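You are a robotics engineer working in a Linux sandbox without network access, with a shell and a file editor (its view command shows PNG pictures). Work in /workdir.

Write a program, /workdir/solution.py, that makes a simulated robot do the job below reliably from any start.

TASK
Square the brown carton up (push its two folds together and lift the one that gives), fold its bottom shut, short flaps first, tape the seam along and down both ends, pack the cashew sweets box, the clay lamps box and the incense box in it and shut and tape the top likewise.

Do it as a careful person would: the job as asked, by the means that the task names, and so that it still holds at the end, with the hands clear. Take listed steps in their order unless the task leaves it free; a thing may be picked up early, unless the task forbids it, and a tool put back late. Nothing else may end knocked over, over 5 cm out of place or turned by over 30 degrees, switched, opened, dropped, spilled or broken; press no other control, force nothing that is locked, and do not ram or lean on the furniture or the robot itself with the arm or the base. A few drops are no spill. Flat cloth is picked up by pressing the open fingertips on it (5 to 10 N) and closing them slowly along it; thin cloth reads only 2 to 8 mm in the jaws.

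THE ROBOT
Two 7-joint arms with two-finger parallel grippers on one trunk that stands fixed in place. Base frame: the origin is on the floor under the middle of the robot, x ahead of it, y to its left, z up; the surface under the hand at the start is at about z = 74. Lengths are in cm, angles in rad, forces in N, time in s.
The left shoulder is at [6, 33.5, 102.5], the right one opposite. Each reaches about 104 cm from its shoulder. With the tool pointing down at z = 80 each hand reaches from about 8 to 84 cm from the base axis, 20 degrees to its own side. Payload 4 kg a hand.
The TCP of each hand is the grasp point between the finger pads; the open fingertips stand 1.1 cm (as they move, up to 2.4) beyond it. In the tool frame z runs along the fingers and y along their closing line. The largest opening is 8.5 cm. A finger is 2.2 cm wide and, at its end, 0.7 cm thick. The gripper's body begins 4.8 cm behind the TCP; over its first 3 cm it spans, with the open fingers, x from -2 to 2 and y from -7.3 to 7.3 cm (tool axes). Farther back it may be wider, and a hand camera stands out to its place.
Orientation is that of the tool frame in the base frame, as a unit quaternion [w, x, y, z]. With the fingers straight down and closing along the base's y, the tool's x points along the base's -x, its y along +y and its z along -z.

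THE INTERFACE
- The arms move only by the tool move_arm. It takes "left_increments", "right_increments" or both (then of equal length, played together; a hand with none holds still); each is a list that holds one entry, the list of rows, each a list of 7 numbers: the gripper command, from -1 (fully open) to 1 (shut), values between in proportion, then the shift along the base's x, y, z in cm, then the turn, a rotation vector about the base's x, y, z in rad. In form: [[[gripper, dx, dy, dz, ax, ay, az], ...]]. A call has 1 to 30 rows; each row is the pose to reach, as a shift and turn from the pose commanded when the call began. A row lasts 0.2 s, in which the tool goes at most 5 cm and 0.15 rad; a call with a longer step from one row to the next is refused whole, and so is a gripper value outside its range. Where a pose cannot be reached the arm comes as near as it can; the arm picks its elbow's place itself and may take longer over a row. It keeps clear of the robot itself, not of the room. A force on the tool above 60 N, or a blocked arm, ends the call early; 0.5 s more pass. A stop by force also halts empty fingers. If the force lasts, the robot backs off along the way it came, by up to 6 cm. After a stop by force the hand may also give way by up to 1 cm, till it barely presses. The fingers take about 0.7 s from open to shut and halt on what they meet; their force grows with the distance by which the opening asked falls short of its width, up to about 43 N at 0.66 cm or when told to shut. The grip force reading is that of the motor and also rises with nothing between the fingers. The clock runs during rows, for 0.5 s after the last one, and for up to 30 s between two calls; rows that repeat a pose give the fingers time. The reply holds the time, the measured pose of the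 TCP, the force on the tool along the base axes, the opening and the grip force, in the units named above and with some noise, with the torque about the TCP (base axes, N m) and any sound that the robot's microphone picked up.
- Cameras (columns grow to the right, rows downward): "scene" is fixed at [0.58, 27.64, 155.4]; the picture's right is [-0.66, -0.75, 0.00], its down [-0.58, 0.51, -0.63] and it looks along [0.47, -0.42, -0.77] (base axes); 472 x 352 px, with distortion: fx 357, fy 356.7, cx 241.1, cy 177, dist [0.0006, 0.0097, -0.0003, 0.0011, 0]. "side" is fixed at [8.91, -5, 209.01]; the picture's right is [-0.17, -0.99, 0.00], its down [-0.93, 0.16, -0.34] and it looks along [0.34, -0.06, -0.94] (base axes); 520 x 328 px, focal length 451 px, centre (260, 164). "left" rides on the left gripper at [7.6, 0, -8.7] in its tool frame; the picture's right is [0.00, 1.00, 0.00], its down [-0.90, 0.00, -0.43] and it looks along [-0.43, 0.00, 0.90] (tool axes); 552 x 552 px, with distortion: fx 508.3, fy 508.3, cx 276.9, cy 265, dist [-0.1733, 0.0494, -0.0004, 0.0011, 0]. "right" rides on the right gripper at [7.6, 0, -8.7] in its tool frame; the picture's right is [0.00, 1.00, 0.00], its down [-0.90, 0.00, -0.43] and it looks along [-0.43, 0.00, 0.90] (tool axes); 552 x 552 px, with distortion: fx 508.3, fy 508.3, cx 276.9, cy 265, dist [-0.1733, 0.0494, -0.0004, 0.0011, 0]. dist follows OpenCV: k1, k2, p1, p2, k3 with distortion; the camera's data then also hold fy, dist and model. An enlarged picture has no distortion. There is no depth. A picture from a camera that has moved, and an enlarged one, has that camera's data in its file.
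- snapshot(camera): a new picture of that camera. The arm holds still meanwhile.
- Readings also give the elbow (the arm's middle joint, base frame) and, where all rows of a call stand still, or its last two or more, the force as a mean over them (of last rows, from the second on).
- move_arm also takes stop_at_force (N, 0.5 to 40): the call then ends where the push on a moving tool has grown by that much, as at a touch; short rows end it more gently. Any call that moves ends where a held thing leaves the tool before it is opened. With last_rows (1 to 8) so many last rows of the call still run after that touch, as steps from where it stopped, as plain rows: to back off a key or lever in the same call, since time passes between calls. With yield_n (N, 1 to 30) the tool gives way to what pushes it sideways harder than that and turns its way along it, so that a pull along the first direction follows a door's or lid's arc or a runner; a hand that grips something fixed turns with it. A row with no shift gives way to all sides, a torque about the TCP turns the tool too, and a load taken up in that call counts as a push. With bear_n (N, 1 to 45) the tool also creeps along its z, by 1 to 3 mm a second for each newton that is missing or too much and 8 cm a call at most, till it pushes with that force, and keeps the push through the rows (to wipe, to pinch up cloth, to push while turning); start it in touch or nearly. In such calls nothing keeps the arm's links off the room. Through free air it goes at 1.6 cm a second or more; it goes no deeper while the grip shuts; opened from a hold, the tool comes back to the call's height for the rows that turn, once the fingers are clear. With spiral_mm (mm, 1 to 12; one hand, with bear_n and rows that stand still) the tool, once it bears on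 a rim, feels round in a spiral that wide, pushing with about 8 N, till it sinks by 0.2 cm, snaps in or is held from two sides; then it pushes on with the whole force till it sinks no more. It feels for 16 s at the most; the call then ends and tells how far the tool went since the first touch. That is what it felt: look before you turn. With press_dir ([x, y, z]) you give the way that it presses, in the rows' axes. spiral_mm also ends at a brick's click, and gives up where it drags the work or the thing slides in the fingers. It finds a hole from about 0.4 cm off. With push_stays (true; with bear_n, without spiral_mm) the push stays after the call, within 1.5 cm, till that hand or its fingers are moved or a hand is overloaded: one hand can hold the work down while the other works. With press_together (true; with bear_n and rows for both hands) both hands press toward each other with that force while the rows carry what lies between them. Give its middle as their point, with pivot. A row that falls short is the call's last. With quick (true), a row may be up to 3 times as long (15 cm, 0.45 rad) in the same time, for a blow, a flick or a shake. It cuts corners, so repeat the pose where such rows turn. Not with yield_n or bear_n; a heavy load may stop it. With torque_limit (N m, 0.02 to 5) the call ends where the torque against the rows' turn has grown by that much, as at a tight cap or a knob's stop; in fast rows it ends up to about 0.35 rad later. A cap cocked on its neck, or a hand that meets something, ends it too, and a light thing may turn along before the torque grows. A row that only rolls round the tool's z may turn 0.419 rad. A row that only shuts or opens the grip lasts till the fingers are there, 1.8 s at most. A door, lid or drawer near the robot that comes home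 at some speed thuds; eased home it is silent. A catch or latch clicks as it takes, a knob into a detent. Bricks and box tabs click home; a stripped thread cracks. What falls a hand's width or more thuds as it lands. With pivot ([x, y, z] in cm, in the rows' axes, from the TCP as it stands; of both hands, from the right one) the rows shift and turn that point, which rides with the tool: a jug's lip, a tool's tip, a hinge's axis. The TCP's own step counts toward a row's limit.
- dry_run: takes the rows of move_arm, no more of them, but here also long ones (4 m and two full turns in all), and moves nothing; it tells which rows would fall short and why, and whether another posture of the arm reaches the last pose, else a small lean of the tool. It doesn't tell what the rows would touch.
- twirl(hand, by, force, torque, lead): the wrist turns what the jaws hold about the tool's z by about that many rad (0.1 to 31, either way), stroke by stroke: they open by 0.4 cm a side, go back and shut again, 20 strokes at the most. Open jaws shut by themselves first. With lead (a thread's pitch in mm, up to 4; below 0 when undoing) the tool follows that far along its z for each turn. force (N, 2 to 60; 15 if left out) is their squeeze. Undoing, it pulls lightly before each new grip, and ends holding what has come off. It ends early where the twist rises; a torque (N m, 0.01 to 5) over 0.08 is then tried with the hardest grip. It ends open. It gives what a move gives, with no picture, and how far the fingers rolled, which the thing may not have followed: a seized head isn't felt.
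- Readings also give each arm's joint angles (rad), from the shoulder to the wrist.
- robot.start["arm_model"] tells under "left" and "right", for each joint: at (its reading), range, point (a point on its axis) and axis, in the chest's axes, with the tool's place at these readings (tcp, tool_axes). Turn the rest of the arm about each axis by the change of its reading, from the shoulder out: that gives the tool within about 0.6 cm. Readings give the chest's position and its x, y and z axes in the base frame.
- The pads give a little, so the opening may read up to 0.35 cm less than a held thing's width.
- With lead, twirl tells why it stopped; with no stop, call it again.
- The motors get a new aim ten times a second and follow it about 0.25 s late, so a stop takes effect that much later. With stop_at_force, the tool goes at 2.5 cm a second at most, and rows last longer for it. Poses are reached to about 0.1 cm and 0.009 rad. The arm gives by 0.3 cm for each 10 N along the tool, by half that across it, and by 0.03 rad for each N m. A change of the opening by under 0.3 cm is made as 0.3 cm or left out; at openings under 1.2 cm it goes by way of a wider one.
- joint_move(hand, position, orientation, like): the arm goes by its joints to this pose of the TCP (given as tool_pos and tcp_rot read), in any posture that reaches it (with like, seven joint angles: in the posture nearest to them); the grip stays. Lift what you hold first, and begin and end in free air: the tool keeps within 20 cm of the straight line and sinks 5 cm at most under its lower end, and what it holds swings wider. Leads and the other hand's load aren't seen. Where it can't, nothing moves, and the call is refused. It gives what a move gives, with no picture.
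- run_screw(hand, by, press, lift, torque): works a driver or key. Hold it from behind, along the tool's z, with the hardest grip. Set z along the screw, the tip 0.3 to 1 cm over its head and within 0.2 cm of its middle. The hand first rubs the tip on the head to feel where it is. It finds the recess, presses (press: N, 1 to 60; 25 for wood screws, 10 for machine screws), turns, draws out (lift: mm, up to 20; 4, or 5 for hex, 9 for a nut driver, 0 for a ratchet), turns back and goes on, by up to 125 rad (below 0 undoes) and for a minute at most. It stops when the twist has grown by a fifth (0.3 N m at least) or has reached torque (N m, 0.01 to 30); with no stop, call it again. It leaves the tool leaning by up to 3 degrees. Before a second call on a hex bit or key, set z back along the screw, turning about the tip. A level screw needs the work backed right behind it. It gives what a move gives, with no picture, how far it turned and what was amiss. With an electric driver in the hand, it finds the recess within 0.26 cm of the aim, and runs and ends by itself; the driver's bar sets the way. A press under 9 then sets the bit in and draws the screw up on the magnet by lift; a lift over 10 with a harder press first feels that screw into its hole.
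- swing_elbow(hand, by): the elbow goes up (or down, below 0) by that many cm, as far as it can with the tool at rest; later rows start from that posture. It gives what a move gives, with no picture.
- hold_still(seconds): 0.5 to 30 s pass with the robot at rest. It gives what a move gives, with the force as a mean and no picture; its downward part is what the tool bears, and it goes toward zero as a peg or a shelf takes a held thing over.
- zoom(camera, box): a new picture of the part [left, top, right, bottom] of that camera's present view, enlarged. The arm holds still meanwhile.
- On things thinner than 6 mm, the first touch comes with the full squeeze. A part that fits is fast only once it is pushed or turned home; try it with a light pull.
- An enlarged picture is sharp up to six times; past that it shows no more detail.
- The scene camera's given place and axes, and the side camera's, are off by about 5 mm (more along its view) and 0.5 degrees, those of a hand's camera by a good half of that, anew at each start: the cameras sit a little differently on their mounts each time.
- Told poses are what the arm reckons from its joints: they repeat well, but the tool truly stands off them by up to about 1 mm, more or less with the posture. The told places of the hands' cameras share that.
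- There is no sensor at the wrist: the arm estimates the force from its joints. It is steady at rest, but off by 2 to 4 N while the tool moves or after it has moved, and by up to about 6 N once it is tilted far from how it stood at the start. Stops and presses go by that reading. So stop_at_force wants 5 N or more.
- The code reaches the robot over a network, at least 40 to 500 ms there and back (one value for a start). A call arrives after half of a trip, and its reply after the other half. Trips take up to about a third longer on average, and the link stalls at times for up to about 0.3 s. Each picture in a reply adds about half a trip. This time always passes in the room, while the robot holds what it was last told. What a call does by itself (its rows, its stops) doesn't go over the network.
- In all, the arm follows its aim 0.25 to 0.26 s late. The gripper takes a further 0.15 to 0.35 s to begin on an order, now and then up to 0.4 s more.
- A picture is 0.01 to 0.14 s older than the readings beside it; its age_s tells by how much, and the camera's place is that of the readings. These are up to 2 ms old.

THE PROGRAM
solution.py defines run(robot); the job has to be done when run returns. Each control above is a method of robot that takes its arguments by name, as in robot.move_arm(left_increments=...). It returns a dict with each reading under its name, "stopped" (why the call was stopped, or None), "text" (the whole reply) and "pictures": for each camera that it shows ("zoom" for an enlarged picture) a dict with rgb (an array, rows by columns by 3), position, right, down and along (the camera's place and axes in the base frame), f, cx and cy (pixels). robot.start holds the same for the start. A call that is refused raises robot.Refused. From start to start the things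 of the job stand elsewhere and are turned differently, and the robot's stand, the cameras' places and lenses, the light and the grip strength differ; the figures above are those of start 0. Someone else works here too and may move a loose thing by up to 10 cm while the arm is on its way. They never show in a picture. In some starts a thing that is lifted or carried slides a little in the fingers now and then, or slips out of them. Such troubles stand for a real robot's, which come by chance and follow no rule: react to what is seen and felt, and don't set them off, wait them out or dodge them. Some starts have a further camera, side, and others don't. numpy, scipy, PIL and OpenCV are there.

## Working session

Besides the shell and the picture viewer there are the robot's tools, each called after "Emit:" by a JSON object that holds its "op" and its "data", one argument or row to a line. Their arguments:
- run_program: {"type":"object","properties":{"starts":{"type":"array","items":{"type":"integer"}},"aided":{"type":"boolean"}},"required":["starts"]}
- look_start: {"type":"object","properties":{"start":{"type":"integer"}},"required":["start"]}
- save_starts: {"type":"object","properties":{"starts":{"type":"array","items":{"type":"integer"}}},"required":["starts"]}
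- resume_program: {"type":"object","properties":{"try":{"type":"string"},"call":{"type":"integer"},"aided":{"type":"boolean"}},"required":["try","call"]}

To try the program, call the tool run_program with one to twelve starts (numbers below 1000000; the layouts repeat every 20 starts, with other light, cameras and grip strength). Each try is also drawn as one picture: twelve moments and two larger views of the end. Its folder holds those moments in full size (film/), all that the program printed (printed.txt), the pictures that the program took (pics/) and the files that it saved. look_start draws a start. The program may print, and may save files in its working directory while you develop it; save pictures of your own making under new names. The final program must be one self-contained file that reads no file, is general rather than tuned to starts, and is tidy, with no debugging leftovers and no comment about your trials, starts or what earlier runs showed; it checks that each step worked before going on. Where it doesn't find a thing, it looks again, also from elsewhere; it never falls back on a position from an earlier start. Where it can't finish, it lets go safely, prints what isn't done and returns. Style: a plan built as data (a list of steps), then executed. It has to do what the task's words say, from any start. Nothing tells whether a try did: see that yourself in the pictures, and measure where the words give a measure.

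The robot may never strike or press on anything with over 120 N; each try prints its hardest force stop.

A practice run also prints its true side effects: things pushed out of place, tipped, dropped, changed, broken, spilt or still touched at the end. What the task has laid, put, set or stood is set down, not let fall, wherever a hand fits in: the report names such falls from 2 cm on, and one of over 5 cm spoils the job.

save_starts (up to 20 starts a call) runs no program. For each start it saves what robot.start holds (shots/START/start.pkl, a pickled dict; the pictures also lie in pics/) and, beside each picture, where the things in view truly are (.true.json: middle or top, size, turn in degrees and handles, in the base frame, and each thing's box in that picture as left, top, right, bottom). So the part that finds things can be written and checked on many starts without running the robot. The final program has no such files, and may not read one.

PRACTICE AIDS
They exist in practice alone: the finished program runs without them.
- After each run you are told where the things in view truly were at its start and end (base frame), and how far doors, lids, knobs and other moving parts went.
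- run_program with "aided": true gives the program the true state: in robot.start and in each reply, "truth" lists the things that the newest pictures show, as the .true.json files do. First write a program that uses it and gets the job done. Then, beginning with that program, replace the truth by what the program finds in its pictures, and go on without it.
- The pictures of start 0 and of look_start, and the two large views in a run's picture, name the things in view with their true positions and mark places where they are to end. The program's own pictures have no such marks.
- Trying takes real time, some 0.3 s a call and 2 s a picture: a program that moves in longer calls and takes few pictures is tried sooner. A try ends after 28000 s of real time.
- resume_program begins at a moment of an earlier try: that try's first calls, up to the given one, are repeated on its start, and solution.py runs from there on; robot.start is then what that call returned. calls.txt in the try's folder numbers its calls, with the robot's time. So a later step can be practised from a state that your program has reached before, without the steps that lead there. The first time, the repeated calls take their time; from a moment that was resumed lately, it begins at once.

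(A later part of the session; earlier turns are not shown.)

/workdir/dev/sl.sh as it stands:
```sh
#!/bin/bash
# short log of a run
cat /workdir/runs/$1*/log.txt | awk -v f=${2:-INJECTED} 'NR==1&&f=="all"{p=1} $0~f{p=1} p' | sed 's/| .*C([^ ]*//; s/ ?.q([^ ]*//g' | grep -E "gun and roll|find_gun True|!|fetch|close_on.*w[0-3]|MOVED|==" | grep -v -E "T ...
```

```bash
cd /workdir && cat dev/src/g_tape.py
```

```text
# ---------------------------------------------------------------- the tape

GUN_HOLD = Aim(GUN_GRIP, rot(Y, -45) @ DOWN, SHUT)    # the right hand in the gun's frame
HANDLE_WIDTH, HANDLE_HEIGHT = 2.2, 3.2
BEHIND_PLATE = GUN_GRIP - 1.2 * X   # where the fingers clear the side plate, whichever way up the gun is
RIGHTING = {0: (0, 0), 90: (-55, -3), 180: (78, -8), 270: (62, 0)}    # by roll: roll on so far, let go at this pitch
GRIP_LEANS = (-10, 0, 12, -25, 25, -40, 40)    # of the wrist toward the nose of a fallen gun
HAND_POINTS = np.array([(0, 2.5, -4), (0, -2.5, -4), (0, 0, -12), (0, 0, -20), CAMERA_AT])
TAPE_DOWN = 4.7                         # how far down each end the roller goes
ROLLER_PRESSES = vec(1.3, 0.35, 0.9)    # how far it is aimed into the walls, the seam's start and its end
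UP_TILT, DOWN_TILT = 10, 52             # of the handle, going up the first end and down the second
TAPE_CONTRAST = 0.22


def gun_look(place):
    return above(Place(*place.world(vec(3, -1, 0))[:2], np.clip(place.turn, -30, 20)), 38)


def rolling(job, roller, tilt, place=None):
    """The aim that has the gun's roller at a point of the carton's frame, its handle tilted ahead."""
    hold, axes = job.holds["right"], rot(X, tilt) @ np.column_stack([-Z, Y, X])
    return (place or job.carton).holding(Aim(roller + axes @ (hold.at - GUN_ROLLER), axes @ hold.axes, SHUT))


def gun_ready(job):
    site = job.tape_site
    return rolling(job, 5.5 * Z, 15, Place(site.x + 3, site.y - 31, -90))


def gun_beside(job):
    return rolling(job, vec(14, 2, job.posture.top + 4), 30)


def gun_tipped(place, hold):
    """The aim, between lying and ready, that has the gun nose down just above a place."""
    return replace(place, pitch=30).holding(hold).shifted(4 * Z)


def see_held_gun(job):
    """Measure by its hub how the gun sits in the fingers; tells whether it is there."""
    pose, hold, views = job.arms.pose("right"), job.holds["right"], [job.view("right")]
    for spread in ((0.2, 0.3, 0.2, 6), (1.5, 0.3, 1.0, 12)):
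        slide, match = best_fit(views, "tape gun", lambda slide: [pose.carried(GUN_HUB, hold.slid(*slide))],
                                [(0, 0, 0, pitch) for pitch in (0, -12, 12)], spread)
        if match > 0.7:
            job.holds["right"] = hold.slid(*slide * (1, 0, 1, 1))
            return True
    return False


def look_at_gun(job):
    for _ in range(4):
        expected = job.gun
        if job.gun_is_astray or not job.find_gun(job.views_from(right=gun_look(expected))):
            job.see_gun()
        if job.gun_is_astray or job.gun.distance(expected) < 2:
            return
    raise Trouble("the tape gun is not where it was seen")


def gun_is_handy(job):
    grip = job.gun.holding(GUN_HOLD)
    return not job.gun.roll and -30 < job.gun.turn < 22 and job.gun.y < job.tape_site.y - 26 \
        and grip.at[0] > 32 and np.linalg.norm(to_wrist("right", grip)) > 24.3


def close_on_handle(job, hand, grip, up):
    arms = job.arms
    arms.move(STEADY, **{hand: [grip.shifted(5.5 * up)]})
    if arms.touch(8.0, **{hand: -5.5 * up}) and arms.aims[hand].at[2] > grip.at[2] + 0.5:
        raise Trouble("the fingers met something above the tape gun's handle")
    arms.grip(hand, SHUT)
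    across, widths = abs(grip.axes[:, 1] @ job.gun.axes), vec(0, HANDLE_WIDTH, HANDLE_HEIGHT)
    if not widths[across.argmax()] - 0.5 < arms.pose(hand).opening < widths @ across + 0.5:
        arms.grip(hand, grip.opening)
        raise Trouble("the tape gun's handle is not between the fingers")
    arms.holding[hand] = "tape gun"


def free_spot(job, turn=0.0, roll=0.0, pitch=0.0):
    return GunPlace(job.tape_site.x + 4, job.tape_site.y - 42, turn, roll, pitch)


def righting_moves(job):
    """Holds on a fallen or shifted gun, each with a way to a free spot; first those that also turn and tip it."""
    gun, spot = job.gun, free_spot(job, pitch=job.gun.pitch)
    roll, pitch = RIGHTING[gun.roll]
    turn = wrapped((-15 if roll > 0 else 5) - gun.turn)
    moves = [(turn, roll, pitch)] if abs(turn) < 100 else []
    moves += [(share * turn, 0, gun.pitch) for share in (0.5, 0.25, 0)]
    for (turn, roll, pitch), lean, half in product(moves, GRIP_LEANS, (0, 180)):
        axes = rot(Z, gun.turn) @ rot(Y, min(gun.pitch, 35) + lean) @ rot(Z, half) @ DOWN
        grip = Aim(gun.world(BEHIND_PLATE), axes, SHUT).raised(3)
        turning = [replace(spot, turn=gun.turn + share * turn, roll=gun.roll + share * roll / 3) for share in (0.5, 1)]
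        yield (Aim(gun.local(grip.at), gun.axes.T @ axes, SHUT),
               [gun, replace(gun, y=spot.y), *turning, replace(turning[1], roll=gun.roll + roll, pitch=pitch)])


def hindrance(job, hand, hold, places):
    """By how much a move overtaxes the arm, or has the hand too near the table, the gun or the carton."""
    way = [place.holding(hold) for place in places]
    points = np.array([aim.at + HAND_POINTS @ aim.axes.T for aim in way])
    from_carton = (abs(job.carton.local(points[0])) - (FLANK, END, job.posture.top + 4)).max(1).min()
    from_gun = np.linalg.norm(hold.at + hold.axes @ CAMERA_AT - GUN_BODY, axis=1).min()
    return max(0, 3.5 - from_gun, TABLE + 3.5 - points[..., 2].min(), (5 - from_carton) / 10,
               *(overreach(hand, aim) for aim in way))


def leave_gun(job, hand, place, drop):
    arms = job.arms
    set_down(job, hand, drop, 4.6)
    job.gun, job.gun_is_astray = place, place.y > GUN_SIDE
    away = arms.aims[hand].shifted(-6 * arms.aims[hand].axes[:, 2])
    arms.move(STEADY, **{hand: [away, away.shifted(10 * Z)]})


def set_gun_right(job):
    """Bring a fallen or shifted gun one move nearer to lying handy."""
    arms = job.arms
    hold, places = min(righting_moves(job), key=lambda move: hindrance(job, "right", *move))
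    grip = job.gun.holding(hold).opened(5.5)
    heading = wrapped(np.degrees(np.arctan2(grip.axes[1, 0], grip.axes[0, 0])) + 33) - 33
    beside = grip.shifted(4 * unit((grip.at - job.carton.origin) * (1, 1, 0)) - 8 * grip.axes[:, 2])
    arms.move(right=[replace(beside.raised(27), axes=rot(Z, share * heading) @ DOWN) for share in (0.5, 1)] + [beside])
    close_on_handle(job, "right", grip, -grip.axes[:, 2])
    job.holds["right"] = hold
    arms.move(STEADY, right=[place.holding(hold).shifted(2.5 * Z) for place in places])
    leave_gun(job, "right", places[-2], 3.1)


def fetching_moves(job, hand):
    """Holds on a stray gun, the easiest first, each with a way through the air to a free spot."""
    gun, site, lift, moves = job.gun, job.tape_site, job.posture.top + FLAP, []
    aloft = replace(gun, x=min(gun.x, 72), lift=max(lift, gun.lift + 3))
    spots = {"right": [free_spot(job, turn) for turn in (0, gun.turn / 2) if gun.y < site.y + 30],
             "left": [GunPlace(site.x + 1, site.y + 24, turn) for turn in (0, 180) if gun.y > site.y]}[hand]
    for spot, (roll, pitch), askew, lean, half in product(spots, [(0, 0), *GUN_FALLS[:3]], range(-30, 31, 15),
                                                          GRIP_LEANS, (0, 180)):
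        hold = Aim(BEHIND_PLATE, rot(X, -roll - askew) @ rot(Y, lean) @ rot(Z, half) @ DOWN, SHUT)
        way = [gun, aloft] + [replace(spot, roll=roll + askew, pitch=pitch, lift=height) for height in (lift, 8)]
        slant = angle_of(-gun.holding(hold).axes[2, 2])
        twist = max(angle_of(place.holding(hold).axes[0, 0]) for place in way)
        if slant < 50:
            moves.append((slant + 2 * abs(askew) + twist / 5, hand, hold, way))
    return [move[1:] for move in sorted(moves, key=lambda move: move[0])]


def clear_of_table(grip):
    """The same grip, drawn back along the fingers till both their tips are above the table."""
    lowest = grip.tip[2] - abs(grip.axes[2, :2]) @ (1.1, grip.opening / 2 + 0.7)
    return grip.shifted(max(0, TABLE + 0.2 - lowest) * grip.axes[:, 2] / grip.axes[2, 2])


def fetch_gun(job):
    """Bring a stray gun to the table's right part, or with the left hand to where the right one reaches it."""
    arms, moves = job.arms, fetching_moves(job, "right") + fetching_moves(job, "left")
    hindrances = [hindrance(job, *move) for move in moves]
    if min(hindrances, default=np.inf) > 1:
        raise Trouble("the tape gun lies out of reach")
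    hand, hold, places = moves[np.argmin(hindrances)]
    grip = clear_of_table(job.gun.holding(hold).opened(5.5))
    before = grip.shifted(-8 * grip.axes[:, 2])
    job.make_room_for(hand)
    arms.travel(**{hand: before.raised(CLEAR_HEIGHT)})
    arms.move(STEADY, **{hand: [before]})
    close_on_handle(job, hand, grip, -grip.axes[:, 2])
    try:
        arms.shift(SLOW, **{hand: 3 * Z})
        arms.move(STEADY, **{hand: [place.holding(hold) for place in places[1:]]})
    finally:
        if arms.holding[hand]:
            leave_gun(job, hand, places[-1], arms.aims[hand].at[2] - TABLE - 2)
    back_off(job)


def lay_gun_handy(job):
    for _ in range(8):
        look_at_gun(job)
        if job.gun_is_astray:
            fetch_gun(job)
        elif gun_is_handy(job):
            return
        else:
            set_gun_right(job)
    raise Trouble("the tape gun does not come to lie hub up")


def grasp_gun(job):
    arms = job.arms
    lay_gun_handy(job)
    grip, job.holds["right"] = job.gun.holding(GUN_HOLD).opened(5.5), GUN_HOLD
    job.gun_home = job.gun_home or job.gun
    arms.raise_elbow("right")
    arms.move(right=[grip.shifted(12 * Z)])
    close_on_handle(job, "right", grip, Z)
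    if not holds_gun(job):
        set_down(job, "right", 0.1, grip.opening)
        raise Trouble("the tape gun does not sit well in the fingers")
    arms.shift(SLOW, right=2 * Z)
    arms.move(STEADY, right=[gun_tipped(job.gun, job.holds["right"])])


def sits_well(job):
    hold = job.holds["right"]
    return abs(lean_of(hold) - lean_of(GUN_HOLD)) < 9 and np.linalg.norm(hold.at - GUN_HOLD.at) < 1.5


def take_gun(job):
    """Get the gun ready; one that has been in hand already may have shifted the carton."""
    arms = job.arms
    if arms.holding["right"] and not (holds_gun(job) and is_ready_to_tape(job)):
        return_gun(job)
    if job.gun_home and not arms.holding["right"]:
        lay_gun_handy(job)
        if not is_ready_to_tape(job):
            swivel(job, to_tape=True)
    if not arms.holding["right"]:
        grasp_gun(job)
    arms.travel(right=gun_ready(job))


def holds_gun(job):
    return bool(job.arms.holding["right"]) and see_held_gun(job) and sits_well(job)


def gun_is_ready(job):
    return holds_gun(job) and job.arms.is_at("right", gun_ready(job))


def return_gun(job):
    """Lay the gun where it was found; one that has slid in the fingers may hang low, and is lowered from higher up."""
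    arms = job.arms
    if not arms.holding["right"]:
        grasp_gun(job)
    hold, spare = (job.holds["right"], 0) if holds_gun(job) else (GUN_HOLD, 12)
    job.gun_home = job.gun_home or free_spot(job)
    home = job.gun_home.holding(hold)
    arms.travel(right=gun_tipped(job.gun_home, hold).shifted(spare * Z))
    arms.raise_elbow("right")
    arms.move(STEADY, right=[home.shifted((3 + spare) * Z)])
    set_down(job, "right", 3.6 + spare, 5.5)
    job.gun, job.gun_is_astray = job.gun_home, False
    arms.move(right=[home.opened(5.5).shifted(12 * Z), gun_look(job.gun)])


def gun_is_back(job):
    if job.arms.holding["right"]:
        return False
    if not job.find_gun(job.views_from(right=gun_look(job.gun_home))):
        job.see_gun()
    if job.gun.distance(job.gun_home) < 3 and abs(wrapped(job.gun.turn - job.gun_home.turn)) < 15:
        job.gun_home = None
    return job.gun_home is None


def tape_seam(job):
    """With the left hand holding the flaps shut, roll tape up one end, along the seam and down the other.

    A further pass presses harder, or more softly if the gun pried the fingers open in this one.
    """
    arms = job.arms
    job.see_carton()
    wall_press, first_press, last_press = 1.25 ** job.tape_efforts[job.posture] * ROLLER_PRESSES
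    carton, top = job.carton, job.posture.top
    wall, over, low = END + CARD / 2 + ROLLER_RADIUS, top + ROLLER_RADIUS, top - TAPE_DOWN

    def roll(speed, tilt, *points):
        """Take the roller through points (y, z); gives where it then is."""
        tilts = np.broadcast_to(tilt, len(points))
        arms.move(speed, right=[rolling(job, vec(0, *point), tilt) for point, tilt in zip(points, tilts)])
        return carton.local(arms.pose("right").carried(GUN_ROLLER, job.holds["right"]))[1:]

    def astride(height, turn):
        return carton.aim(vec(0, -5, top + height), rot(Z, turn) @ rot(Y, -30) @ DOWN, OPEN)

    near_flap = carton.aim(vec(-6.3, 0, top + 0.3), rot(Z, -28) @ rot(Y, -46) @ DOWN, 6.5)
    arms.move(left=[astride(12, 65), astride(6.5, 65)])
    press_down(job, astride(0.1, 40), 26)

    arms.move(right=[gun_beside(job), rolling(job, vec(0, wall + 2.5, top + 3), 25),
                     rolling(job, vec(0, wall + 2.5, low), UP_TILT)])
    if not holds_gun(job):
        raise Trouble("the tape gun has turned in the fingers")
    first, _ = roll(SLOW, UP_TILT, (wall - 0.8, low))
    corner = [(first - wall_press, top + 0.4), (first - 1.7, over + 0.1), (first - 2.3, over + 0.1)]
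    _, level = roll(CREEP, UP_TILT, (first - wall_press, low), *corner, (first - 3, over - first_press))
    _, level = roll(CREEP, UP_TILT, (first - 3, level - first_press), (3.5, level - first_press))
    pried_open = arms.pose("right").opening > HANDLE_WIDTH + 0.15
    job.tape_efforts[job.posture] += -1 if pried_open else 1

    arms.shift(SLOW, left=2.5 * Z)
    arms.move(left=[carton.aim(vec(-5, -9, top + 4), rot(Y, -12) @ DOWN, 6.5),
                    near_flap.shifted(carton.axes @ vec(-2, -5, 4)), near_flap.shifted(2 * Z)])
    press_down(job, near_flap, 26)

    second = first - 2 * wall
    along = sweep(3.5, second + 1.2, 0.35)
    leaning = np.interp(-along, [-3.5, 10], [0, 1])
    heights = level - first_press - leaning * (last_press - first_press)
    roll(2 * CREEP, UP_TILT + leaning * (DOWN_TILT - UP_TILT), *zip(along, heights))
    corner = [(second - 0.6, level - last_press), (second - 0.6, top - 1.4)]
    second, _ = roll(CREEP, DOWN_TILT, *corner, (second + 1.0, top - 1.4))
    roll(CREEP, DOWN_TILT, (second + wall_press, top - 1.1), (second + wall_press, low))
    snaps = arms.sounds.count("snap")
    for tilt in sweep(DOWN_TILT - 4, 24, 4):
        if arms.sounds.count("snap") == snaps:
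            roll(SLOW, tilt, (second + 0.5, low + 0.4))
    roll(STEADY, 40, (second - 4, low + 1), (second - 4, top))
    arms.shift(SLOW, left=2.5 * Z)
    arms.move(left=[near_flap.shifted(12 * Z)], right=[gun_ready(job)])


def withdraw_gun(job):
    arms = job.arms
    try:
        if arms.holding["right"]:
            arms.move(STEADY, right=[arms.aims["right"].raised(job.posture.top + 24), gun_beside(job), gun_ready(job)])
    finally:
        back_off(job)


def tape_contrast(job, view, ys, zs):
    """How much the card's colour in the seam's plane differs from that to both sides, at each y and z."""
    def colour(xs):
        points = job.carton.world(block(xs, ys, zs)).reshape(len(xs), -1, 3)
        return np.log(np.median(sample(view.rgb, view.pixels(points)), axis=0) + 0.02)

    across = np.linspace(-1.2, 1.2, 13)
    return abs(colour(across) - (colour(across - 4.6) + colour(across + 4.6)) / 2).sum(1)


def seam_is_taped(job):
    job.flaps = TENTED
    contrast = tape_contrast(job, job.see_carton()[0], np.arange(-11, 12, 2), [job.posture.top])
    if min(job.folds[2:]) > 65 and contrast.min() > TAPE_CONTRAST:
        job.flaps = CLOSED
    return job.flaps == CLOSED


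def see_tape_ends(job):
    carton, top, job.tape_ends = job.carton, job.posture.top, None
    views = job.views_from(**{hand: looking(carton.world(vec(3, side * (END + 21), top + 22)),
                                            carton.world(vec(0, side * END, top))) for hand, side in SIDES.items()})
    job.tape_ends = [tape_contrast(job, view, [side * (END + CARD / 2)], top - vec(1.0, 2.6, 4.2))
                     for view, side in zip(views, SIDES.values())]


def ends_are_taped(job):
    return bool(job.tape_ends) and np.min(job.tape_ends) > TAPE_CONTRAST
```

Emit:
{"op": "resume_program", "data": {
  "try": "096_start26",
  "call": 163,
  "aided": true
}}

```text
start 26: the program ran to its end; ended at 479 s after 117 calls; force stops 0; side effects: none; picture: runs/099_start26/film.png
truly, at the start (base frame, cm): brown carton middle [42.8, -15.0, 74.2], turned -64.0 degrees; cashew sweets box middle [35.2, 16.2, 75.7], turned 87.0 degrees; brown carton inside top [38.8, -16.9, 82.8], turned -64.0 degrees; clay lamps box middle [44.3, 9.7, 75.9], turned -92.0 degrees; incense box middle [57.4, 11.8, 75.2], turned 20.0 degrees; brown carton back wall middle [50.1, -30.3, 75.2], turned to 178.0 degrees (shut 90.0, open 0.0); brown carton back top flap middle [58.6, -26.2, 75.2], turned to 0.0 degrees (shut 90.0, open 0.0); brown carton right wall middle [51.7, -33.5, 74.5], turned to 2.0 degrees (shut 90.0, open 0.0); brown carton back bottom flap middle [41.7, -34.3, 75.2], turned to 0.0 degrees (shut 90.0, open 0.0); brown carton right top flap middle [59.8, -29.6, 74.5], turned to -0.0 degrees (shut 90.0, open 0.0); brown carton left wall middle [41.3, -11.8, 74.9], turned to 2.0 degrees (shut 90.0, open 0.0); brown carton front top flap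 middle [51.3, -10.9, 74.2], turned to 0.0 degrees (shut 90.0, open 0.0); brown carton left top flap middle [49.4, -7.9, 74.9], turned to 0.0 degrees (shut 90.0, open 0.0); brown carton right bottom flap middle [43.5, -37.3, 74.5], turned to -0.0 degrees (shut 90.0, open 0.0); brown carton front bottom flap middle [34.3, -19.0, 74.2], turned to 0.0 degrees (shut 90.0, open 0.0); brown carton left bottom flap middle [33.2, -15.7, 74.9], turned to 0.0 degrees (shut 90.0, open 0.0)
truly, at the end (base frame, cm): brown carton middle [74.0, -59.4, 87.6], turned -138.0 degrees; cashew sweets box middle [42.6, 25.0, 75.7], turned -180.0 degrees; clay lamps box middle [44.1, 35.5, 75.9], turned 0.0 degrees; incense box middle [62.8, 21.3, 75.2], turned -100.0 degrees; brown carton front bottom flap middle [76.3, -61.9, 95.4], turned to 51.4 degrees (shut 90.0, open 0.0); red tape gun middle [50.5, -60.1, 76.9], turned 5.0 degrees
truly, parts that move: brown carton back wall turns from 90 (shut) to 0 (open) degrees: 178 at the start, 45.5 to 178 on the way, 90.1 at the end; brown carton back top flap turns from 90 (shut) to 0 (open) degrees: 0 at the start, -0.3 to 3.5 on the way, 0.6 at the end; brown carton right wall turns from 90 (shut) to 0 (open) degrees: 2 at the start, 2 to 134.5 on the way, 89.9 at the end; brown carton back bottom flap turns from 90 (shut) to 0 (open) degrees: 0 at the start, -1.5 to 90.3 on the way, 51.3 at the end; brown carton right top flap turns from 90 (shut) to 0 (open) degrees: -0 at the start, -0 to -0 on the way, -0 at the end; brown carton left wall turns from 90 (shut) to 0 (open) degrees: 2 at the start, 2 to 134.5 on the way, 89.9 at the end; brown carton front top flap turns from 90 (shut) to 0 (open) degrees: 0 at the start, -0.6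 to 4.8 on the way, -0.1 at the end; brown carton left top flap turns from 90 (shut) to 0 (open) degrees: 0 at the start, -0.5 to 0 on the way, -0.5 at the end
/workdir/dev/st_096_start26.pkl
take the tape gun for the bottom: the carton does not rest as it should
take the tape gun for the bottom: the carton does not rest as it should
FAILED step 8 take the tape gun for the bottom at call 280, 479.2 s
```

```bash
cd /workdir && dev/sl.sh 099 all | head -60; echo; cut -c1-220 runs/099_start26/log.txt | head -150
```

```text
== 8 take the tape gun for the bottom
      fit tape gun and roll (79.2,26.7,2.6,-144.2,-7.8,-8.9) 0.90
187 323s fetch_gun:1694 L(73.2,21.3,84.0)F(0,-2,-0)w5.5 
190 328s close_on_handle:1601 L(76.0,24.5,77.1)F(0,-1,0)w2.2 
191 330s fetch_gun:1697 L(76.0,24.5,80.2)F(0,-1,-2)w2.2 
   MOVED ib (62.1,20.7,75.2) (62.8,21.3,75.2) -100.0 0
192 337s fetch_gun:1698 L(54.1,7.6,94.0)F(1,1,3)w2.4 
193 338s fetch_gun:1698 L(54.2,7.7,87.4)F(1,0,-0)w2.2 
195 340s fetch_gun:1698 L(54.1,7.8,85.1)F(-1,1,0)w2.2 
      fit tape gun and roll (57.9,7.9,2.8,180.3,-1.6,-1.7) 0.78
225 401s fetch_gun:1694 R(52.5,7.7,84.7)F(0,1,-2)w5.5 
228 408s close_on_handle:1601 R(54.0,8.0,76.9)F(1,0,-0)w2.2 
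229 410s fetch_gun:1697 R(54.0,7.9,79.8)F(2,1,-4)w2.2 
230 417s fetch_gun:1698 R(51.1,-30.4,104.4)F(1,3,-6)w2.2 
231 422s fetch_gun:1698 R(49.3,-53.7,85.2)F(1,-0,-3)w2.2 
   seen find_gun True (51.1,-59.8,-89.0)0,0 err(0.06,0.10,1.0)
241 446s close_on_handle:1601 R(49.3,-53.6,77.1)F(-0,0,-1)w2.2 
   seen find_gun True (50.6,-60.0,5.6)0,0 err(0.06,0.06,0.6)
   seen find_gun True (50.5,-60.0,5.5)0,0 err(0.02,0.07,0.5)

== 8 take the tape gun for the bottom
164 288s travel:564 R(44.0,-61.5,100.8)F(2,-0,-2)w8.5 | bbf=52.2 fbf=52.1 ftf=1.5 lbf=87.9 lw=89.3 rbf=87.9 C(42.6,-10.2,87.6)-149,90
165 pic right
      fit tape gun None 0.00
      fit fallen (180, 0) None 0.00
      fit fallen (90, -7) None 0.00
      fit fallen (270, -21) None 0.00
      fit fallen (270, 48) None 0.00
   seen find_gun False 
166 292s travel:564 L(46.9,31.9,118.8)F(-1,0,0)w8.5 | bbf=52.2 rbf=87.9 C(42.6,-10.2,87.6)-149,90
167 293s travel:564 R(45.0,-54.9,118.9)F(2,1,0)w8.5 | bbf=52.2 rbf=87.9 C(42.6,-10.2,87.6)-149,90
168 pic right
      fit tape gun None 0.00
      fit fallen (180, 0) None 0.00
      fit fallen (90, -7) None 0.00
      fit fallen (270, -21) None 0.00
      fit fallen (270, 48) None 0.00
   seen find_gun False 
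169 295s travel:564 R(54.9,-62.0,118.8)F(2,0,-2)w8.5 |  C(42.6,-10.2,87.6)-149,90
170 pic right
      fit tape gun None 0.00
      fit fallen (180, 0) None 0.00
      fit fallen (90, -7) None 0.00
      fit fallen (270, -21) None 0.00
      fit fallen (270, 48) None 0.00
   seen find_gun False 
171 297s travel:564 R(37.0,-61.9,118.8)F(1,-1,-2)w8.5 |  C(42.6,-10.2,87.6)-149,90
172 pic right
      fit tape gun None 0.00
      fit fallen (180, 0) None 0.00
      fit fallen (90, -7) None 0.00
      fit fallen (270, -21) None 0.00
      fit fallen (270, 48) None 0.00
   seen find_gun False 
173 300s travel:564 R(48.9,-42.0,118.8)F(0,1,-1)w8.5 | bbf=52.2 fbf=52.1 lbf=87.9 lw=89.3 rbf=87.9 C(42.6,-10.2,87.6)-149,90
174 pic right
      fit tape gun None 0.00
      fit fallen (180, 0) None 0.00
      fit fallen (90, -7) None 0.00
      fit fallen (270, -21) None 0.00
      fit fallen (270, 48) None 0.00
   seen find_gun False 
175 302s travel:564 R(68.6,-15.8,113.2)F(-1,1,-0)w8.5 | bbf=52.2 fbf=52.1 ftf=1.5 lbf=87.9 lw=89.3 rbf=87.9 C(42.6,-10.2,87.6)-149,90
176 pic right
177 306s travel:564 R(44.9,-54.8,118.8)F(0,-0,-3)w8.5 | bbf=52.2 rbf=87.9 C(42.6,-10.2,87.6)-149,90
178 309s travel:564 L(70.8,16.9,113.3)F(0,-0,-1)w8.5 | bbf=52.2 fbf=52.1 lbf=87.9 lw=89.3 rbf=87.9 C(42.6,-10.2,87.6)-149,90
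179 pic left
180 310s travel:564 L(71.5,20.3,113.2)F(-1,-0,1)w8.5 | bbf=52.2 lbf=87.9 lw=89.3 rbf=87.9 C(42.6,-10.2,87.6)-149,90
181 pic left
182 312s travel:564 L(64.7,32.2,111.1)F(-1,1,-0)w8.5 | bbf=52.2 rbf=87.9 C(42.6,-10.2,87.6)-149,90
183 pic left
184 315s travel:564 L(60.7,12.1,111.0)F(0,1,-1)w8.5 | bbf=52.2 fbf=52.1 ftf=1.5 lbf=87.9 lw=89.3 rbf=87.9 C(42.6,-10.2,87.6)-149,90
185 pic left
      fit tape gun (79.2,26.6,2.2,-145.0,-1.2,-5.8) 0.92
      fit tape gun and roll (79.2,26.7,2.6,-144.2,-7.8,-8.9) 0.90
186 319s travel:564 L(73.1,21.3,104.1)F(-1,0,-1)w5.5 | bbf=52.2 lbf=87.9 lw=89.3 rbf=87.9 C(42.6,-10.2,87.6)-149,90
187 323s fetch_gun:1694 L(73.2,21.3,84.0)F(0,-2,-0)w5.5 | bbf=52.2 ftf=1.5 lbf=87.9 lw=89.3 rbf=87.9 C(42.6,-10.2,87.6)-149,90
188 324s close_on_handle:1598 L(74.1,22.4,81.9)F(-0,-1,-1)w5.5 | bbf=52.2 lbf=87.9 lw=89.3 rbf=87.9 C(42.6,-10.2,87.6)-149,90
189 327s close_on_handle:1599 L(76.0,24.5,77.1)F(-0,-0,0)w5.5 | bbf=52.2 lw=89.3 rbf=87.9 C(42.6,-10.2,87.6)-149,90
190 328s close_on_handle:1601 L(76.0,24.5,77.1)F(0,-1,0)w2.2 | bbf=52.2 lw=89.3 rbf=87.9 C(42.6,-10.2,87.6)-149,90
   HELD rtg (-5.7,1.7,-2.9) 9
191 330s fetch_gun:1697 L(76.0,24.5,80.2)F(0,-1,-2)w2.2 | bbf=52.2 lw=89.3 rbf=87.9 C(42.6,-10.2,87.6)-149,90
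   MOVED ib (62.1,20.7,75.2) (62.8,21.3,75.2) -100.0 0
   HELD rtg (-7.7,1.0,2.2) 56
192 337s fetch_gun:1698 L(54.1,7.6,94.0)F(1,1,3)w2.4 | bbf=52.2 fbf=52.1 ftf=1.5 lbf=87.9 lw=89.3 rbf=87.9 C(42.6,-10.2,87.6)-149,90
   HELD rtg (-6.8,1.7,-1.1) 31
193 338s fetch_gun:1698 L(54.2,7.7,87.4)F(1,0,-0)w2.2 | bbf=52.2 fbf=52.1 ftf=1.5 lbf=87.9 lw=89.3 rbf=87.9 C(42.6,-10.2,87.6)-149,90
194 339s raise_elbow:545 L(54.1,7.7,87.4)F(-2,0,-5)w2.2 | bbf=52.2 fbf=52.1 ftf=1.5 lbf=87.9 lw=89.3 rbf=87.9 C(42.6,-10.2,87.6)-149,90 e(15,9,136)
   HELD rtg (-6.4,1.7,-1.9) 24
195 340s fetch_gun:1698 L(54.1,7.8,85.1)F(-1,1,0)w2.2 | bbf=52.2 fbf=52.1 ftf=1.5 lbf=87.9 lw=89.3 rbf=87.9 C(42.6,-10.2,87.6)-149,90
   HELD rtg (-4.7,1.6,-4.0) 1
196 344s set_down:1097 L(54.2,7.8,77.1)F(5,2,8)w2.2 | bbf=52.2 fbf=52.1 ftf=1.5 lbf=87.9 lw=89.3 rbf=87.9 C(42.6,-10.2,87.6)-149,90 ! stopped in row 19 (left hand): TOUCH
197 346s set_down:1099 L(54.0,7.7,76.9)F(-1,1,1)w4.6 | bbf=52.2 fbf=52.1 ftf=1.5 lbf=87.9 lw=89.3 rbf=87.9 C(42.6,-10.2,87.6)-149,90
198 351s raise_elbow:545 L(54.0,7.7,76.9)F(-0,1,0)w4.6 | bbf=52.2 fbf=52.1 ftf=1.5 lbf=87.9 lw=89.3 rbf=87.9 C(42.6,-10.2,87.6)-149,90 e(25,8,131)
199 353s leave_gun:1643 L(50.3,7.7,87.5)F(-0,0,-0)w4.6 | bbf=52.2 fbf=52.1 ftf=1.5 lbf=87.9 lw=89.3 rbf=87.9 C(42.6,-10.2,87.6)-149,90
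200 355s raise_elbow:545 L(50.3,7.8,87.5)F(1,0,-0)w4.6 | bbf=52.2 fbf=52.1 ftf=1.5 lbf=87.9 lw=89.3 rbf=87.9 C(42.6,-10.2,87.6)-149,90 e(19,16,139)
201 356s leave_gun:1643 L(50.3,7.8,91.5)F(-1,2,1)w4.6 | bbf=52.2 fbf=52.1 ftf=1.5 lbf=87.9 lw=89.3 rbf=87.9 C(42.6,-10.2,87.6)-149,90
202 358s back_off:1117 L(50.2,7.8,103.8)F(-1,0,-1)w4.6 R(44.9,-54.9,118.8)F(2,0,-2)w8.5 | bbf=52.2 fbf=52.1 ftf=1.5 lbf=87.9 lw=89.3 rbf=87.9 C(42.6,-10.2,87.6)-149,90
203 359s _unwind:587 L(50.2,7.7,103.8)F(-1,0,-1)w4.6 | bbf=52.2 fbf=52.1 ftf=1.5 lbf=87.9 lw=89.3 rbf=87.9 C(42.6,-10.2,87.6)-149,90
204 366s _unwind:590 L(46.9,32.0,118.9)F(-1,0,-0)w4.6 | bbf=52.2 rbf=87.9 C(42.6,-10.2,87.6)-149,90
205 368s travel:564 L(46.9,31.9,118.9)F(-0,-0,-1)w8.5 | bbf=52.2 rbf=87.9 C(42.6,-10.2,87.6)-149,90
206 pic right
      fit tape gun None 0.00
      fit fallen (180, 0) None 0.00
      fit fallen (90, -7) None 0.00
      fit fallen (270, -21) None 0.00
      fit fallen (270, 48) None 0.00
   seen find_gun False 
207 369s travel:564 R(54.9,-61.9,118.7)F(1,2,-2)w8.5 | 
208 pic right
      fit tape gun None 0.00
      fit fallen (180, 0) None 0.00
      fit fallen (90, -7) None 0.00
      fit fallen (270, -21) None 0.00
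      fit fallen (270, 48) None 0.00
   seen find_gun False 
209 372s travel:564 R(37.0,-61.9,118.8)F(1,2,-3)w8.5 | 
210 pic right
      fit tape gun None 0.00
      fit fallen (180, 0) None 0.00
      fit fallen (90, -7) None 0.00
      fit fallen (270, -21) None 0.00
      fit fallen (270, 48) None 0.00
   seen find_gun False 
211 374s travel:564 R(48.8,-42.0,118.8)F(0,1,-2)w8.5 | bbf=52.2 fbf=52.1 lbf=87.9 lw=89.3 rbf=87.9
212 pic right
      fit tape gun None 0.00
      fit fallen (180, 0) None 0.00
      fit fallen (90, -7) None 0.00
      fit fallen (270, -21) None 0.00
      fit fallen (270, 48) None 0.00
   seen find_gun False 
213 377s travel:564 R(68.6,-15.8,113.2)F(-1,1,-2)w8.5 | bbf=52.2 fbf=52.1 ftf=1.5 lbf=87.9 lw=89.3 rbf=87.9
214 pic right
215 380s travel:564 R(45.0,-54.8,118.8)F(-1,1,-2)w8.5 | bbf=52.2 rbf=87.9 C(42.6,-10.2,87.6)-149,90
216 383s travel:564 L(58.2,5.9,113.3)F(-1,0,-1)w8.5 | bbf=52.2 fbf=52.1 ftf=1.5 lbf=87.9 lw=89.3 rbf=87.9 C(42.6,-10.2,87.6)-149,90
217 pic left
218 386s travel:564 L(55.1,19.1,111.1)F(1,0,-0)w8.5 | bbf=52.2 fbf=52.1 lbf=87.9 lw=89.3 rbf=87.9 C(42.6,-10.2,87.6)-149,90
219 pic left
220 389s travel:564 L(45.3,0.9,111.1)F(-0,0,0)w8.5 | bbf=52.2 fbf=52.1 ftf=1.5 lbf=87.9 lw=89.3 rbf=87.9 C(42.6,-10.2,87.6)-149,90
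221 pic left
      fit tape gun (55.1,7.9,2.8,180.0,-0.3,0.3) 0.92
      fit tape gun and roll (57.9,7.9,2.8,180.3,-1.6,-1.7) 0.78
222 393s travel:564 L(46.9,31.9,118.8)F(-1,0,1)w8.5 | bbf=52.2 rbf=87.9 C(42.6,-10.2,87.6)-149,90
223 398s travel:564 R(52.6,7.7,104.0)F(0,0,-3)w5.5 | bbf=52.2 fbf=52.1 ftf=1.5 lbf=87.9 lw=89.3 rbf=87.9 C(42.6,-10.2,87.6)-149,90
224 399s raise_elbow:545 R(52.5,7.7,104.0)F(1,-0,-1)w5.5 | bbf=52.2 fbf=52.1 ftf=1.5 lbf=87.9 lw=89.3 rbf=87.9 C(42.6,-10.2,87.6)-149,90 e(29,-19,135)
225 401s fetch_gun:1694 R(52.5,7.7,84.7)F(0,1,-2)w5.5 | bbf=52.2 fbf=52.1 ftf=1.5 lbf=87.9 lw=89.3 rbf=87.9 C(42.6,-10.2,87.6)-149,90
226 403s close_on_handle:1598 R(52.9,7.7,82.3)F(0,-0,-1)w5.5 | bbf=52.2 fbf=52.1 ftf=1.5 lbf=87.9 lw=89.3 rbf=87.9 C(42.6,-10.2,87.6)-149,90
227 406s close_on_handle:1599 R(54.0,8.0,76.8)F(1,2,0)w5.5 | bbf=52.2 fbf=52.1 ftf=1.5 lbf=87.9 lw=89.3 rbf=87.9 C(42.6,-10.2,87.6)-149,90
228 408s close_on_handle:1601 R(54.0,8.0,76.9)F(1,0,-0)w2.2 | bbf=52.2 fbf=52.1 ftf=1.5 lbf=87.9 lw=89.3 rbf=87.9 C(42.6,-10.2,87.6)-149,90
   HELD rtg (-6.4,1.7,-0.1) 9
229 410s fetch_gun:1697 R(54.0,7.9,79.8)F(2,1,-4)w2.2 | bbf=52.2 fbf=52.1 ftf=1.5 lbf=87.9 lw=89.3 rbf=87.9 C(42.6,-10.2,87.6)-149,90
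   HELD rtg (-6.4,1.7,3.6) 46
230 417s fetch_gun:1698 R(51.1,-30.4,104.4)F(1,3,-6)w2.2 | bbf=51.6 fbf=51.6 lbf=87.4 lw=89.9 rbf=87.4 C(50.1,-42.5,87.6)-151,90
   HELD rtg (-6.7,1.7,1.4) 24
231 422s fetch_gun:1698 R(49.3,-53.7,85.2)F(1,-0,-3)w2.2 | bbf=51.5 fbf=51.6 lbf=87.4 lw=89.9 rbf=87.4 C(57.9,-65.5,87.6)-128,90 ?rq(-1.0,0.8,-0.8,1.5,0.4,1.1,1.7)e(22,-59,131)
   HELD rtg (-6.0,1.7,-1.4) 0
232 426s set_down:1097 R(49.3,-53.7,76.8)F(0,1,-2)w2.2 | bbf=51.5 fbf=51.5 lbf=87.4 lw=89.9 rbf=87.4 C(58.0,-65.6,87.6)-127,90 ?rq(-1.0,1.0,-0.7,1.6,0.5,0.9,1.7)e(25,-62,127) ! stopped in row 19 (right hand): TOUCH
233 428s set_down:1099 R(49.3,-53.7,76.8)F(1,0,-3)w4.7 | bbf=51.5 fbf=51.5 lbf=87.4 lw=89.9 rbf=87.4 C(58.0,-65.6,87.6)-127,90 ?rq(-1.0,1.0,-0.7,1.6,0.5,0.9,1.7)e(25,-61,127)
234 430s leave_gun:1643 R(49.3,-55.0,92.5)F(-0,-1,-2)w4.7 | bbf=51.5 fbf=51.5 lbf=87.4 lw=89.9 rbf=87.4 C(58.0,-65.6,87.6)-127,90 ?rq(-1.0,0.8,-0.8,1.4,0.3,1.3,1.8)e(20,-58,134)
235 433s back_off:1117 L(47.0,32.0,118.8)F(-1,1,0)w8.5 R(49.2,-55.0,103.9)F(0,-0,-5)w4.7 | bbf=51.5 fbf=51.5 lbf=87.4 lw=89.9 rbf=87.4 C(58.0,-65.6,87.6)-127,90 ?rq(-1.0,0.7,-0.8,1.2,0.3,1.6,1.8)e(19,-55,136)
236 437s travel:564 R(47.4,-61.5,100.9)F(4,1,0)w8.5 | bbf=51.5 fbf=51.5 lbf=87.4 lw=89.9 rbf=87.4 C(58.0,-65.6,87.6)-127,90
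237 pic right
      fit tape gun (51.1,-59.8,271.0) 0.92
   seen find_gun True (51.1,-59.8,-89.0)0,0 err(0.06,0.10,1.0)
238 440s set_gun_right:1653 R(49.5,-56.3,84.9)F(-0,-0,-0)w5.5 | bbf=51.5 fbf=51.5 lbf=87.4 lw=89.9 rbf=87.4 C(58.0,-65.6,87.6)-127,90
239 442s close_on_handle:1598 R(49.3,-52.7,82.5)F(0,-1,-2)w5.5 | bbf=51.5 fbf=51.5 lbf=87.4 lw=89.9 rbf=87.4 C(58.0,-65.6,87.6)-127,90
240 444s close_on_handle:1599 R(49.3,-53.6,77.1)F(-0,1,-1)w5.5 | bbf=51.5 fbf=51.5 lbf=87.4 lw=89.9 rbf=87.4 C(58.0,-65.6,87.6)-127,90
241 446s close_on_handle:1601 R(49.3,-53.6,77.1)F(-0,0,-1)w2.2 | bbf=51.5 fbf=51.5 lbf=87.4 lw=89.9 rbf=87.4 C(58.0,-65.6,87.6)-127,90
   HELD rtg (5.1,-1.7,3.6) 0
```

View /workdir/runs/099_start26/film.png

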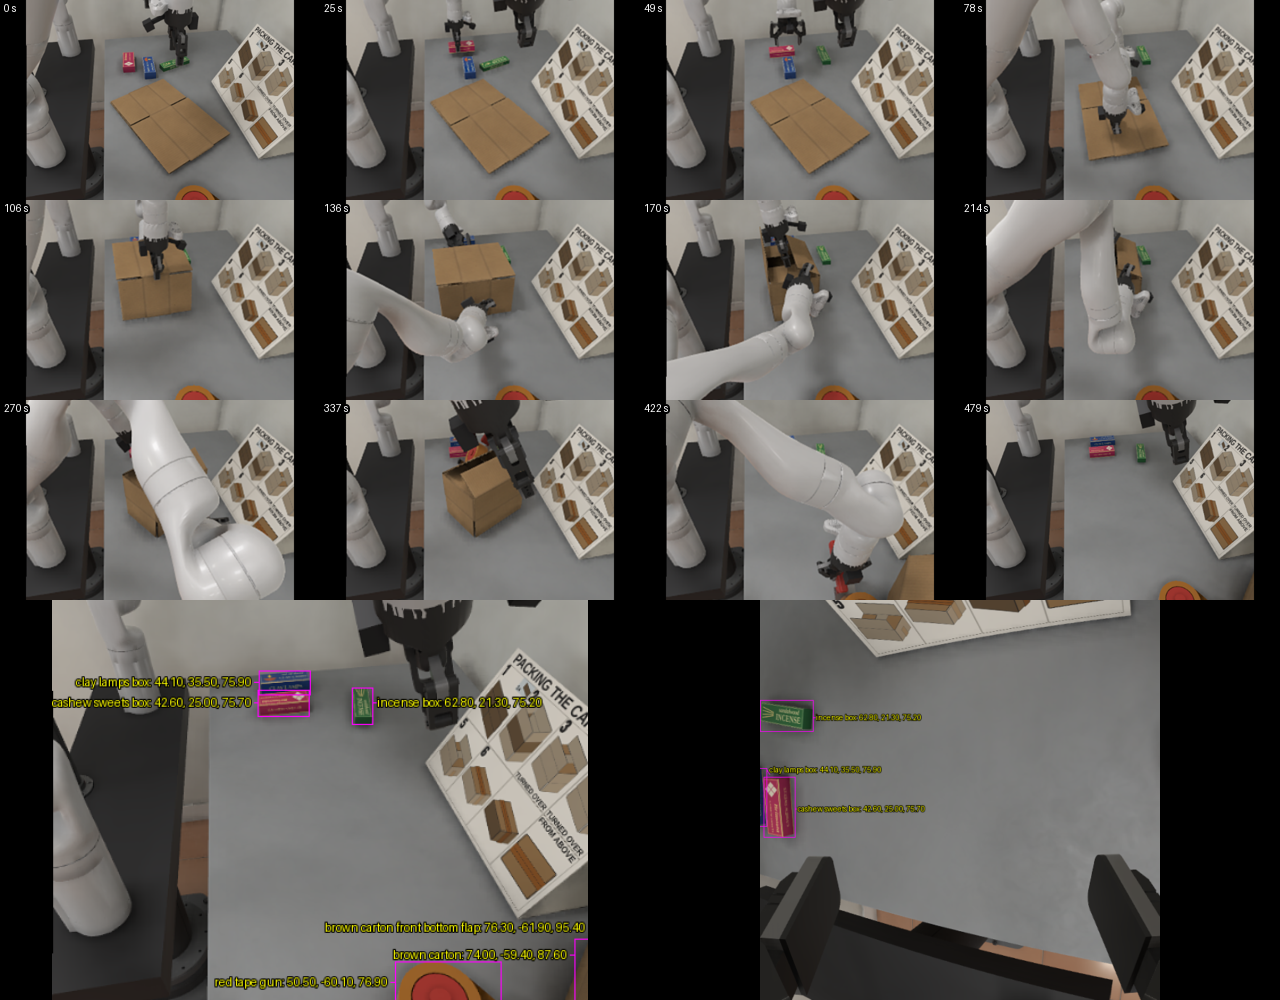

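```bash
cd /workdir && cat dev/src/a_base.py
```

```text
"""Square a flat carton up, shut and tape its bottom, pack three boxes, shut and tape its top.

Lengths are in cm, angles in degrees and forces in N. A thing's own frame has its origin on the
table under its middle; the carton's has x across its seam and y along it, toward the left hand.
"""
import re
from collections import Counter
from copy import copy
from dataclasses import astuple, dataclass, replace
from functools import partial
from itertools import product
from typing import Callable

import cv2
import numpy as np
from scipy.optimize import least_squares
from scipy.spatial.transform import Rotation

X, Y, Z = np.eye(3)
TABLE = 74.0
SIDES = {"left": 1, "right": -1}
OPEN, SHUT = 8.5, 0.0


class Trouble(Exception):
    """A step did not go as it should."""


# ---------------------------------------------------------------- geometry

def vec(*values):
    return np.array(values, float)


def unit(vector):
    return np.asarray(vector, float) / np.linalg.norm(vector)


def rot(axis, angle):
    return Rotation.from_rotvec(np.radians(angle) * axis).as_matrix()


def angle_of(cosine):
    return np.degrees(np.arccos(np.clip(cosine, -1, 1)))


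def turn_between(start, end):
    return Rotation.from_matrix(end @ start.T).as_rotvec()


def wrapped(angle, period=360):
    return (angle + period / 2) % period - period / 2


def sweep(start, end, step=5.0):
    """Evenly spaced values after start, up to and with end."""
    return np.linspace(start, end, max(1, int(np.ceil(abs(end - start) / step))) + 1)[1:]


DOWN = np.column_stack([X, -Y, -Z])


def outward(side, lean):
    """A hand leaning out to its own side, with its camera on the outside."""
    return rot(X, -side * lean) @ rot(Z, side * 90) @ DOWN


def finger_length(opening):
    return np.interp(opening, [0, 2, 4, 6, 7.5, OPEN], [2.4, 2.4, 2.22, 1.87, 1.46, 1.1])


@dataclass(frozen=True)
class Aim:
    """A pose of a hand's TCP, with the opening of its fingers."""
    at: np.ndarray
    axes: np.ndarray
    opening: float

    @property
    def tip(self):
        return self.at + finger_length(self.opening) * self.axes[:, 2]

    def shifted(self, by):
        return replace(self, at=self.at + by)

    def raised(self, height):
        """The same aim, at least so high above the table."""
        return self.shifted(max(0, TABLE + height - self.at[2]) * Z)

    def opened(self, opening):
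        return replace(self, opening=opening)

    def slid(self, x, y, z, pitch, turn=0.0):
        return Aim(self.at + (x, y, z), rot(Z, turn) @ rot(Y, pitch) @ self.axes, self.opening)

    def carried(self, points, hold):
        """Where points of a held thing are, given the hand's pose in the thing's frame."""
        return self.at + (points - hold.at) @ hold.axes @ self.axes.T


@dataclass(frozen=True)
class Place:
    """Where a thing stands on the table and how it is turned."""
    x: float
    y: float
    turn: float = 0.0

    @property
    def origin(self):
        return vec(self.x, self.y, TABLE)

    @property
    def axes(self):
        return rot(Z, self.turn)

    def world(self, points):
        return self.origin + np.asarray(points, float) @ self.axes.T

    def local(self, points):
        return (points - self.origin) @ self.axes

    def aim(self, tip, axes, opening=SHUT):
        """The aim that has the fingertips at a point of this frame."""
        return Aim(self.world(tip - finger_length(opening) * axes[:, 2]), self.axes @ axes, opening)

    def holding(self, hold):
        """The aim that has a thing at this place, given the hand's pose in the thing's frame."""
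        return Aim(self.world(hold.at), self.axes @ hold.axes, hold.opening)

    def distance(self, other):
        return np.hypot(self.x - other.x, self.y - other.y)

    def way_to(self, other):
        start, end = vec(self.x, self.y, self.turn), vec(other.x, other.y, other.turn)
        share = 5.0 / max(5.0, abs(other.turn - self.turn))
        return [Place(*(start + part * (end - start))) for part in sweep(0, 1, share)]


# ---------------------------------------------------------------- the things

CARD = 0.35
END, FLANK = 12.2, 8.68                # from the carton's middle to its short and its long walls
SHORT_HINGE, LONG_HINGE = 4.7, 5.05    # from the middle of the walls to the flaps' hinges
FLAP = 8.5
FOLD = 20.5                            # from the middle of the flat carton to its folds
END_WALL = 17.0

BOXES = {"cashew sweets box": (13.0, 5.6, 3.4),
         "clay lamps box": (13.5, 5.2, 3.8),
         "incense box": (15.0, 4.2, 2.4)}
FRAME_SHARE = 0.14                     # of a top's width, taken by its printed frame

# Hue, half its range and least saturation, once the table is made grey.
COLOURS = {"carton": (36.5, 9, 0.25),
           "tape gun": (4, 9, 0.3),
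           "tape roll": (24, 11, 0.44),
           "cashew sweets box": (339, 15, 0.13),
           "clay lamps box": (220, 22, 0.2),
           "incense box": (122, 38, 0.17)}

# The tape gun's frame: x from the handle to the roller, y toward the blade, z along the roll.
GUN_ROLLER, ROLLER_RADIUS = vec(14.15, -5.05, 2.9), 1.2
GUN_GRIP = vec(-5.0, -1.7, 3.2)


def block(xs, ys, zs):
    return np.array(list(product(xs, ys, zs)), float)


def disc(x, y, z, radius):
    angles = np.radians(np.arange(0, 360, 12))
    return vec(x, y, z) + radius * np.column_stack([np.cos(angles), np.sin(angles), 0 * angles])


def box_block(size):
    length, width, height = size
    return block((-length / 2, length / 2), (-width / 2, width / 2), (0, height))


GUN_HUB = disc(3.6, 0.85, 5.45, 3.55)
GUN_ROLL = np.vstack([disc(3.6, 0.85, z, 5.4) for z in (0.5, 5.3)])
GUN_HANDLE = block((-15.2, -1.9), (-2.8, -0.6), (1.6, 4.8))
GUN_NOSE = np.vstack([disc(*GUN_ROLLER[:2], z, ROLLER_RADIUS) for z in (0.4, 5.4)])
GUN_TAPE = np.array([(x, y, z) for x, y in ((8.4, 3.35), (13.1, -5.6)) for z in (0.5, 5.3)])
GUN_BODY = np.vstack([GUN_ROLL, GUN_HANDLE, GUN_HUB, GUN_NOSE, disc(3.6, -1.0, 0, 3.2)])
GUN_UNDERSIDE = [block((-15.2, -5.0), (-2.8, -0.6), (1.6, 4.8)), GUN_ROLL[GUN_ROLL[:, 1] > 2.3]]
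GUN_FALLS = ((180, 0), (90, -7), (270, -21), (270, 48))    # the rolls and pitches at which a fallen gun rests
FLAT_CARTON = block((-13.5, 13.5), (0.15 - FOLD, FOLD - 0.15), (0.3, 1.0))


@dataclass(frozen=True)
class GunPlace(Place):
    """Where the tape gun rests, hub up or else rolled about its handle, pitched and lifted off the table."""
    roll: float = 0.0
    pitch: float = 0.0
    lift: float = 0.0

    @property
    def origin(self):
        return vec(self.x, self.y, TABLE + self.lift - (GUN_BODY @ self.axes[2]).min())

    @property
    def axes(self):
        return rot(Z, self.turn) @ rot(Y, self.pitch) @ rot(X, self.roll)


@dataclass(frozen=True)
class Posture:
    """How the squared carton rests; its flaps that count are those up, or those ahead when it lies."""
    tilt: float
    depth: float    # from the middle of the walls to the other end

    @property
    def waist(self):
        return FLANK + CARD / 2 if self.tilt else self.depth

    @property
    def top(self):
        return self.waist + LONG_HINGE + CARD / 2

    def shape(self, values):
        """Convex parts for x, y, turn, skew and the folds of the left, right, far and near flap."""
        skew, outer = np.radians(values[3]), CARD / 2
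        flank, end = FLANK + outer, END + outer
        parts = [block((-flank, flank), (-end, end), (-self.depth, SHORT_HINGE + outer))]
        for out, fold in zip((Y, -Y, X, -X), values[4:]):
            half = (END if out[0] else FLANK) - 0.45
            flap = block((-half, half), (0, FLAP), (-outer, outer))
            parts.append(hinge(out) + flap @ [np.cross(Z, out), *flap_axes(out, fold)])
        pose = np.array([[np.cos(skew), -np.sin(skew), 0], Y, Z]) @ rot(Y, self.tilt).T
        waist = self.waist * (np.cos(skew) if self.tilt else 1)
        return [Place(*values[:3]).world(part @ pose + waist * Z) for part in parts]


TUBE = Posture(90, LONG_HINGE + FLAP)
BOTTOM_UP = Posture(0, LONG_HINGE + FLAP)
ON_ITS_SIDE = Posture(90, LONG_HINGE + CARD / 2)
UPRIGHT = Posture(0, LONG_HINGE + CARD / 2)


def hinge(out):
    """The middle of the hinge on the wall that faces out, from the middle of the walls."""
    return FLANK * out + LONG_HINGE * Z if out[0] else END * out + SHORT_HINGE * Z


def flap_axes(out, fold):
    """The direction from a flap's hinge to its edge, and the way its outer face looks."""
    sin, cos = np.sin(np.radians(fold)), np.cos(np.radians(fold))
    return cos * Z - sin * out, cos * out + sin * Z


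def standing(parts):
    """The shape of a rigid thing, as a function of its x, y and turn."""
    return lambda values: [Place(*values).world(part) for part in parts]
```

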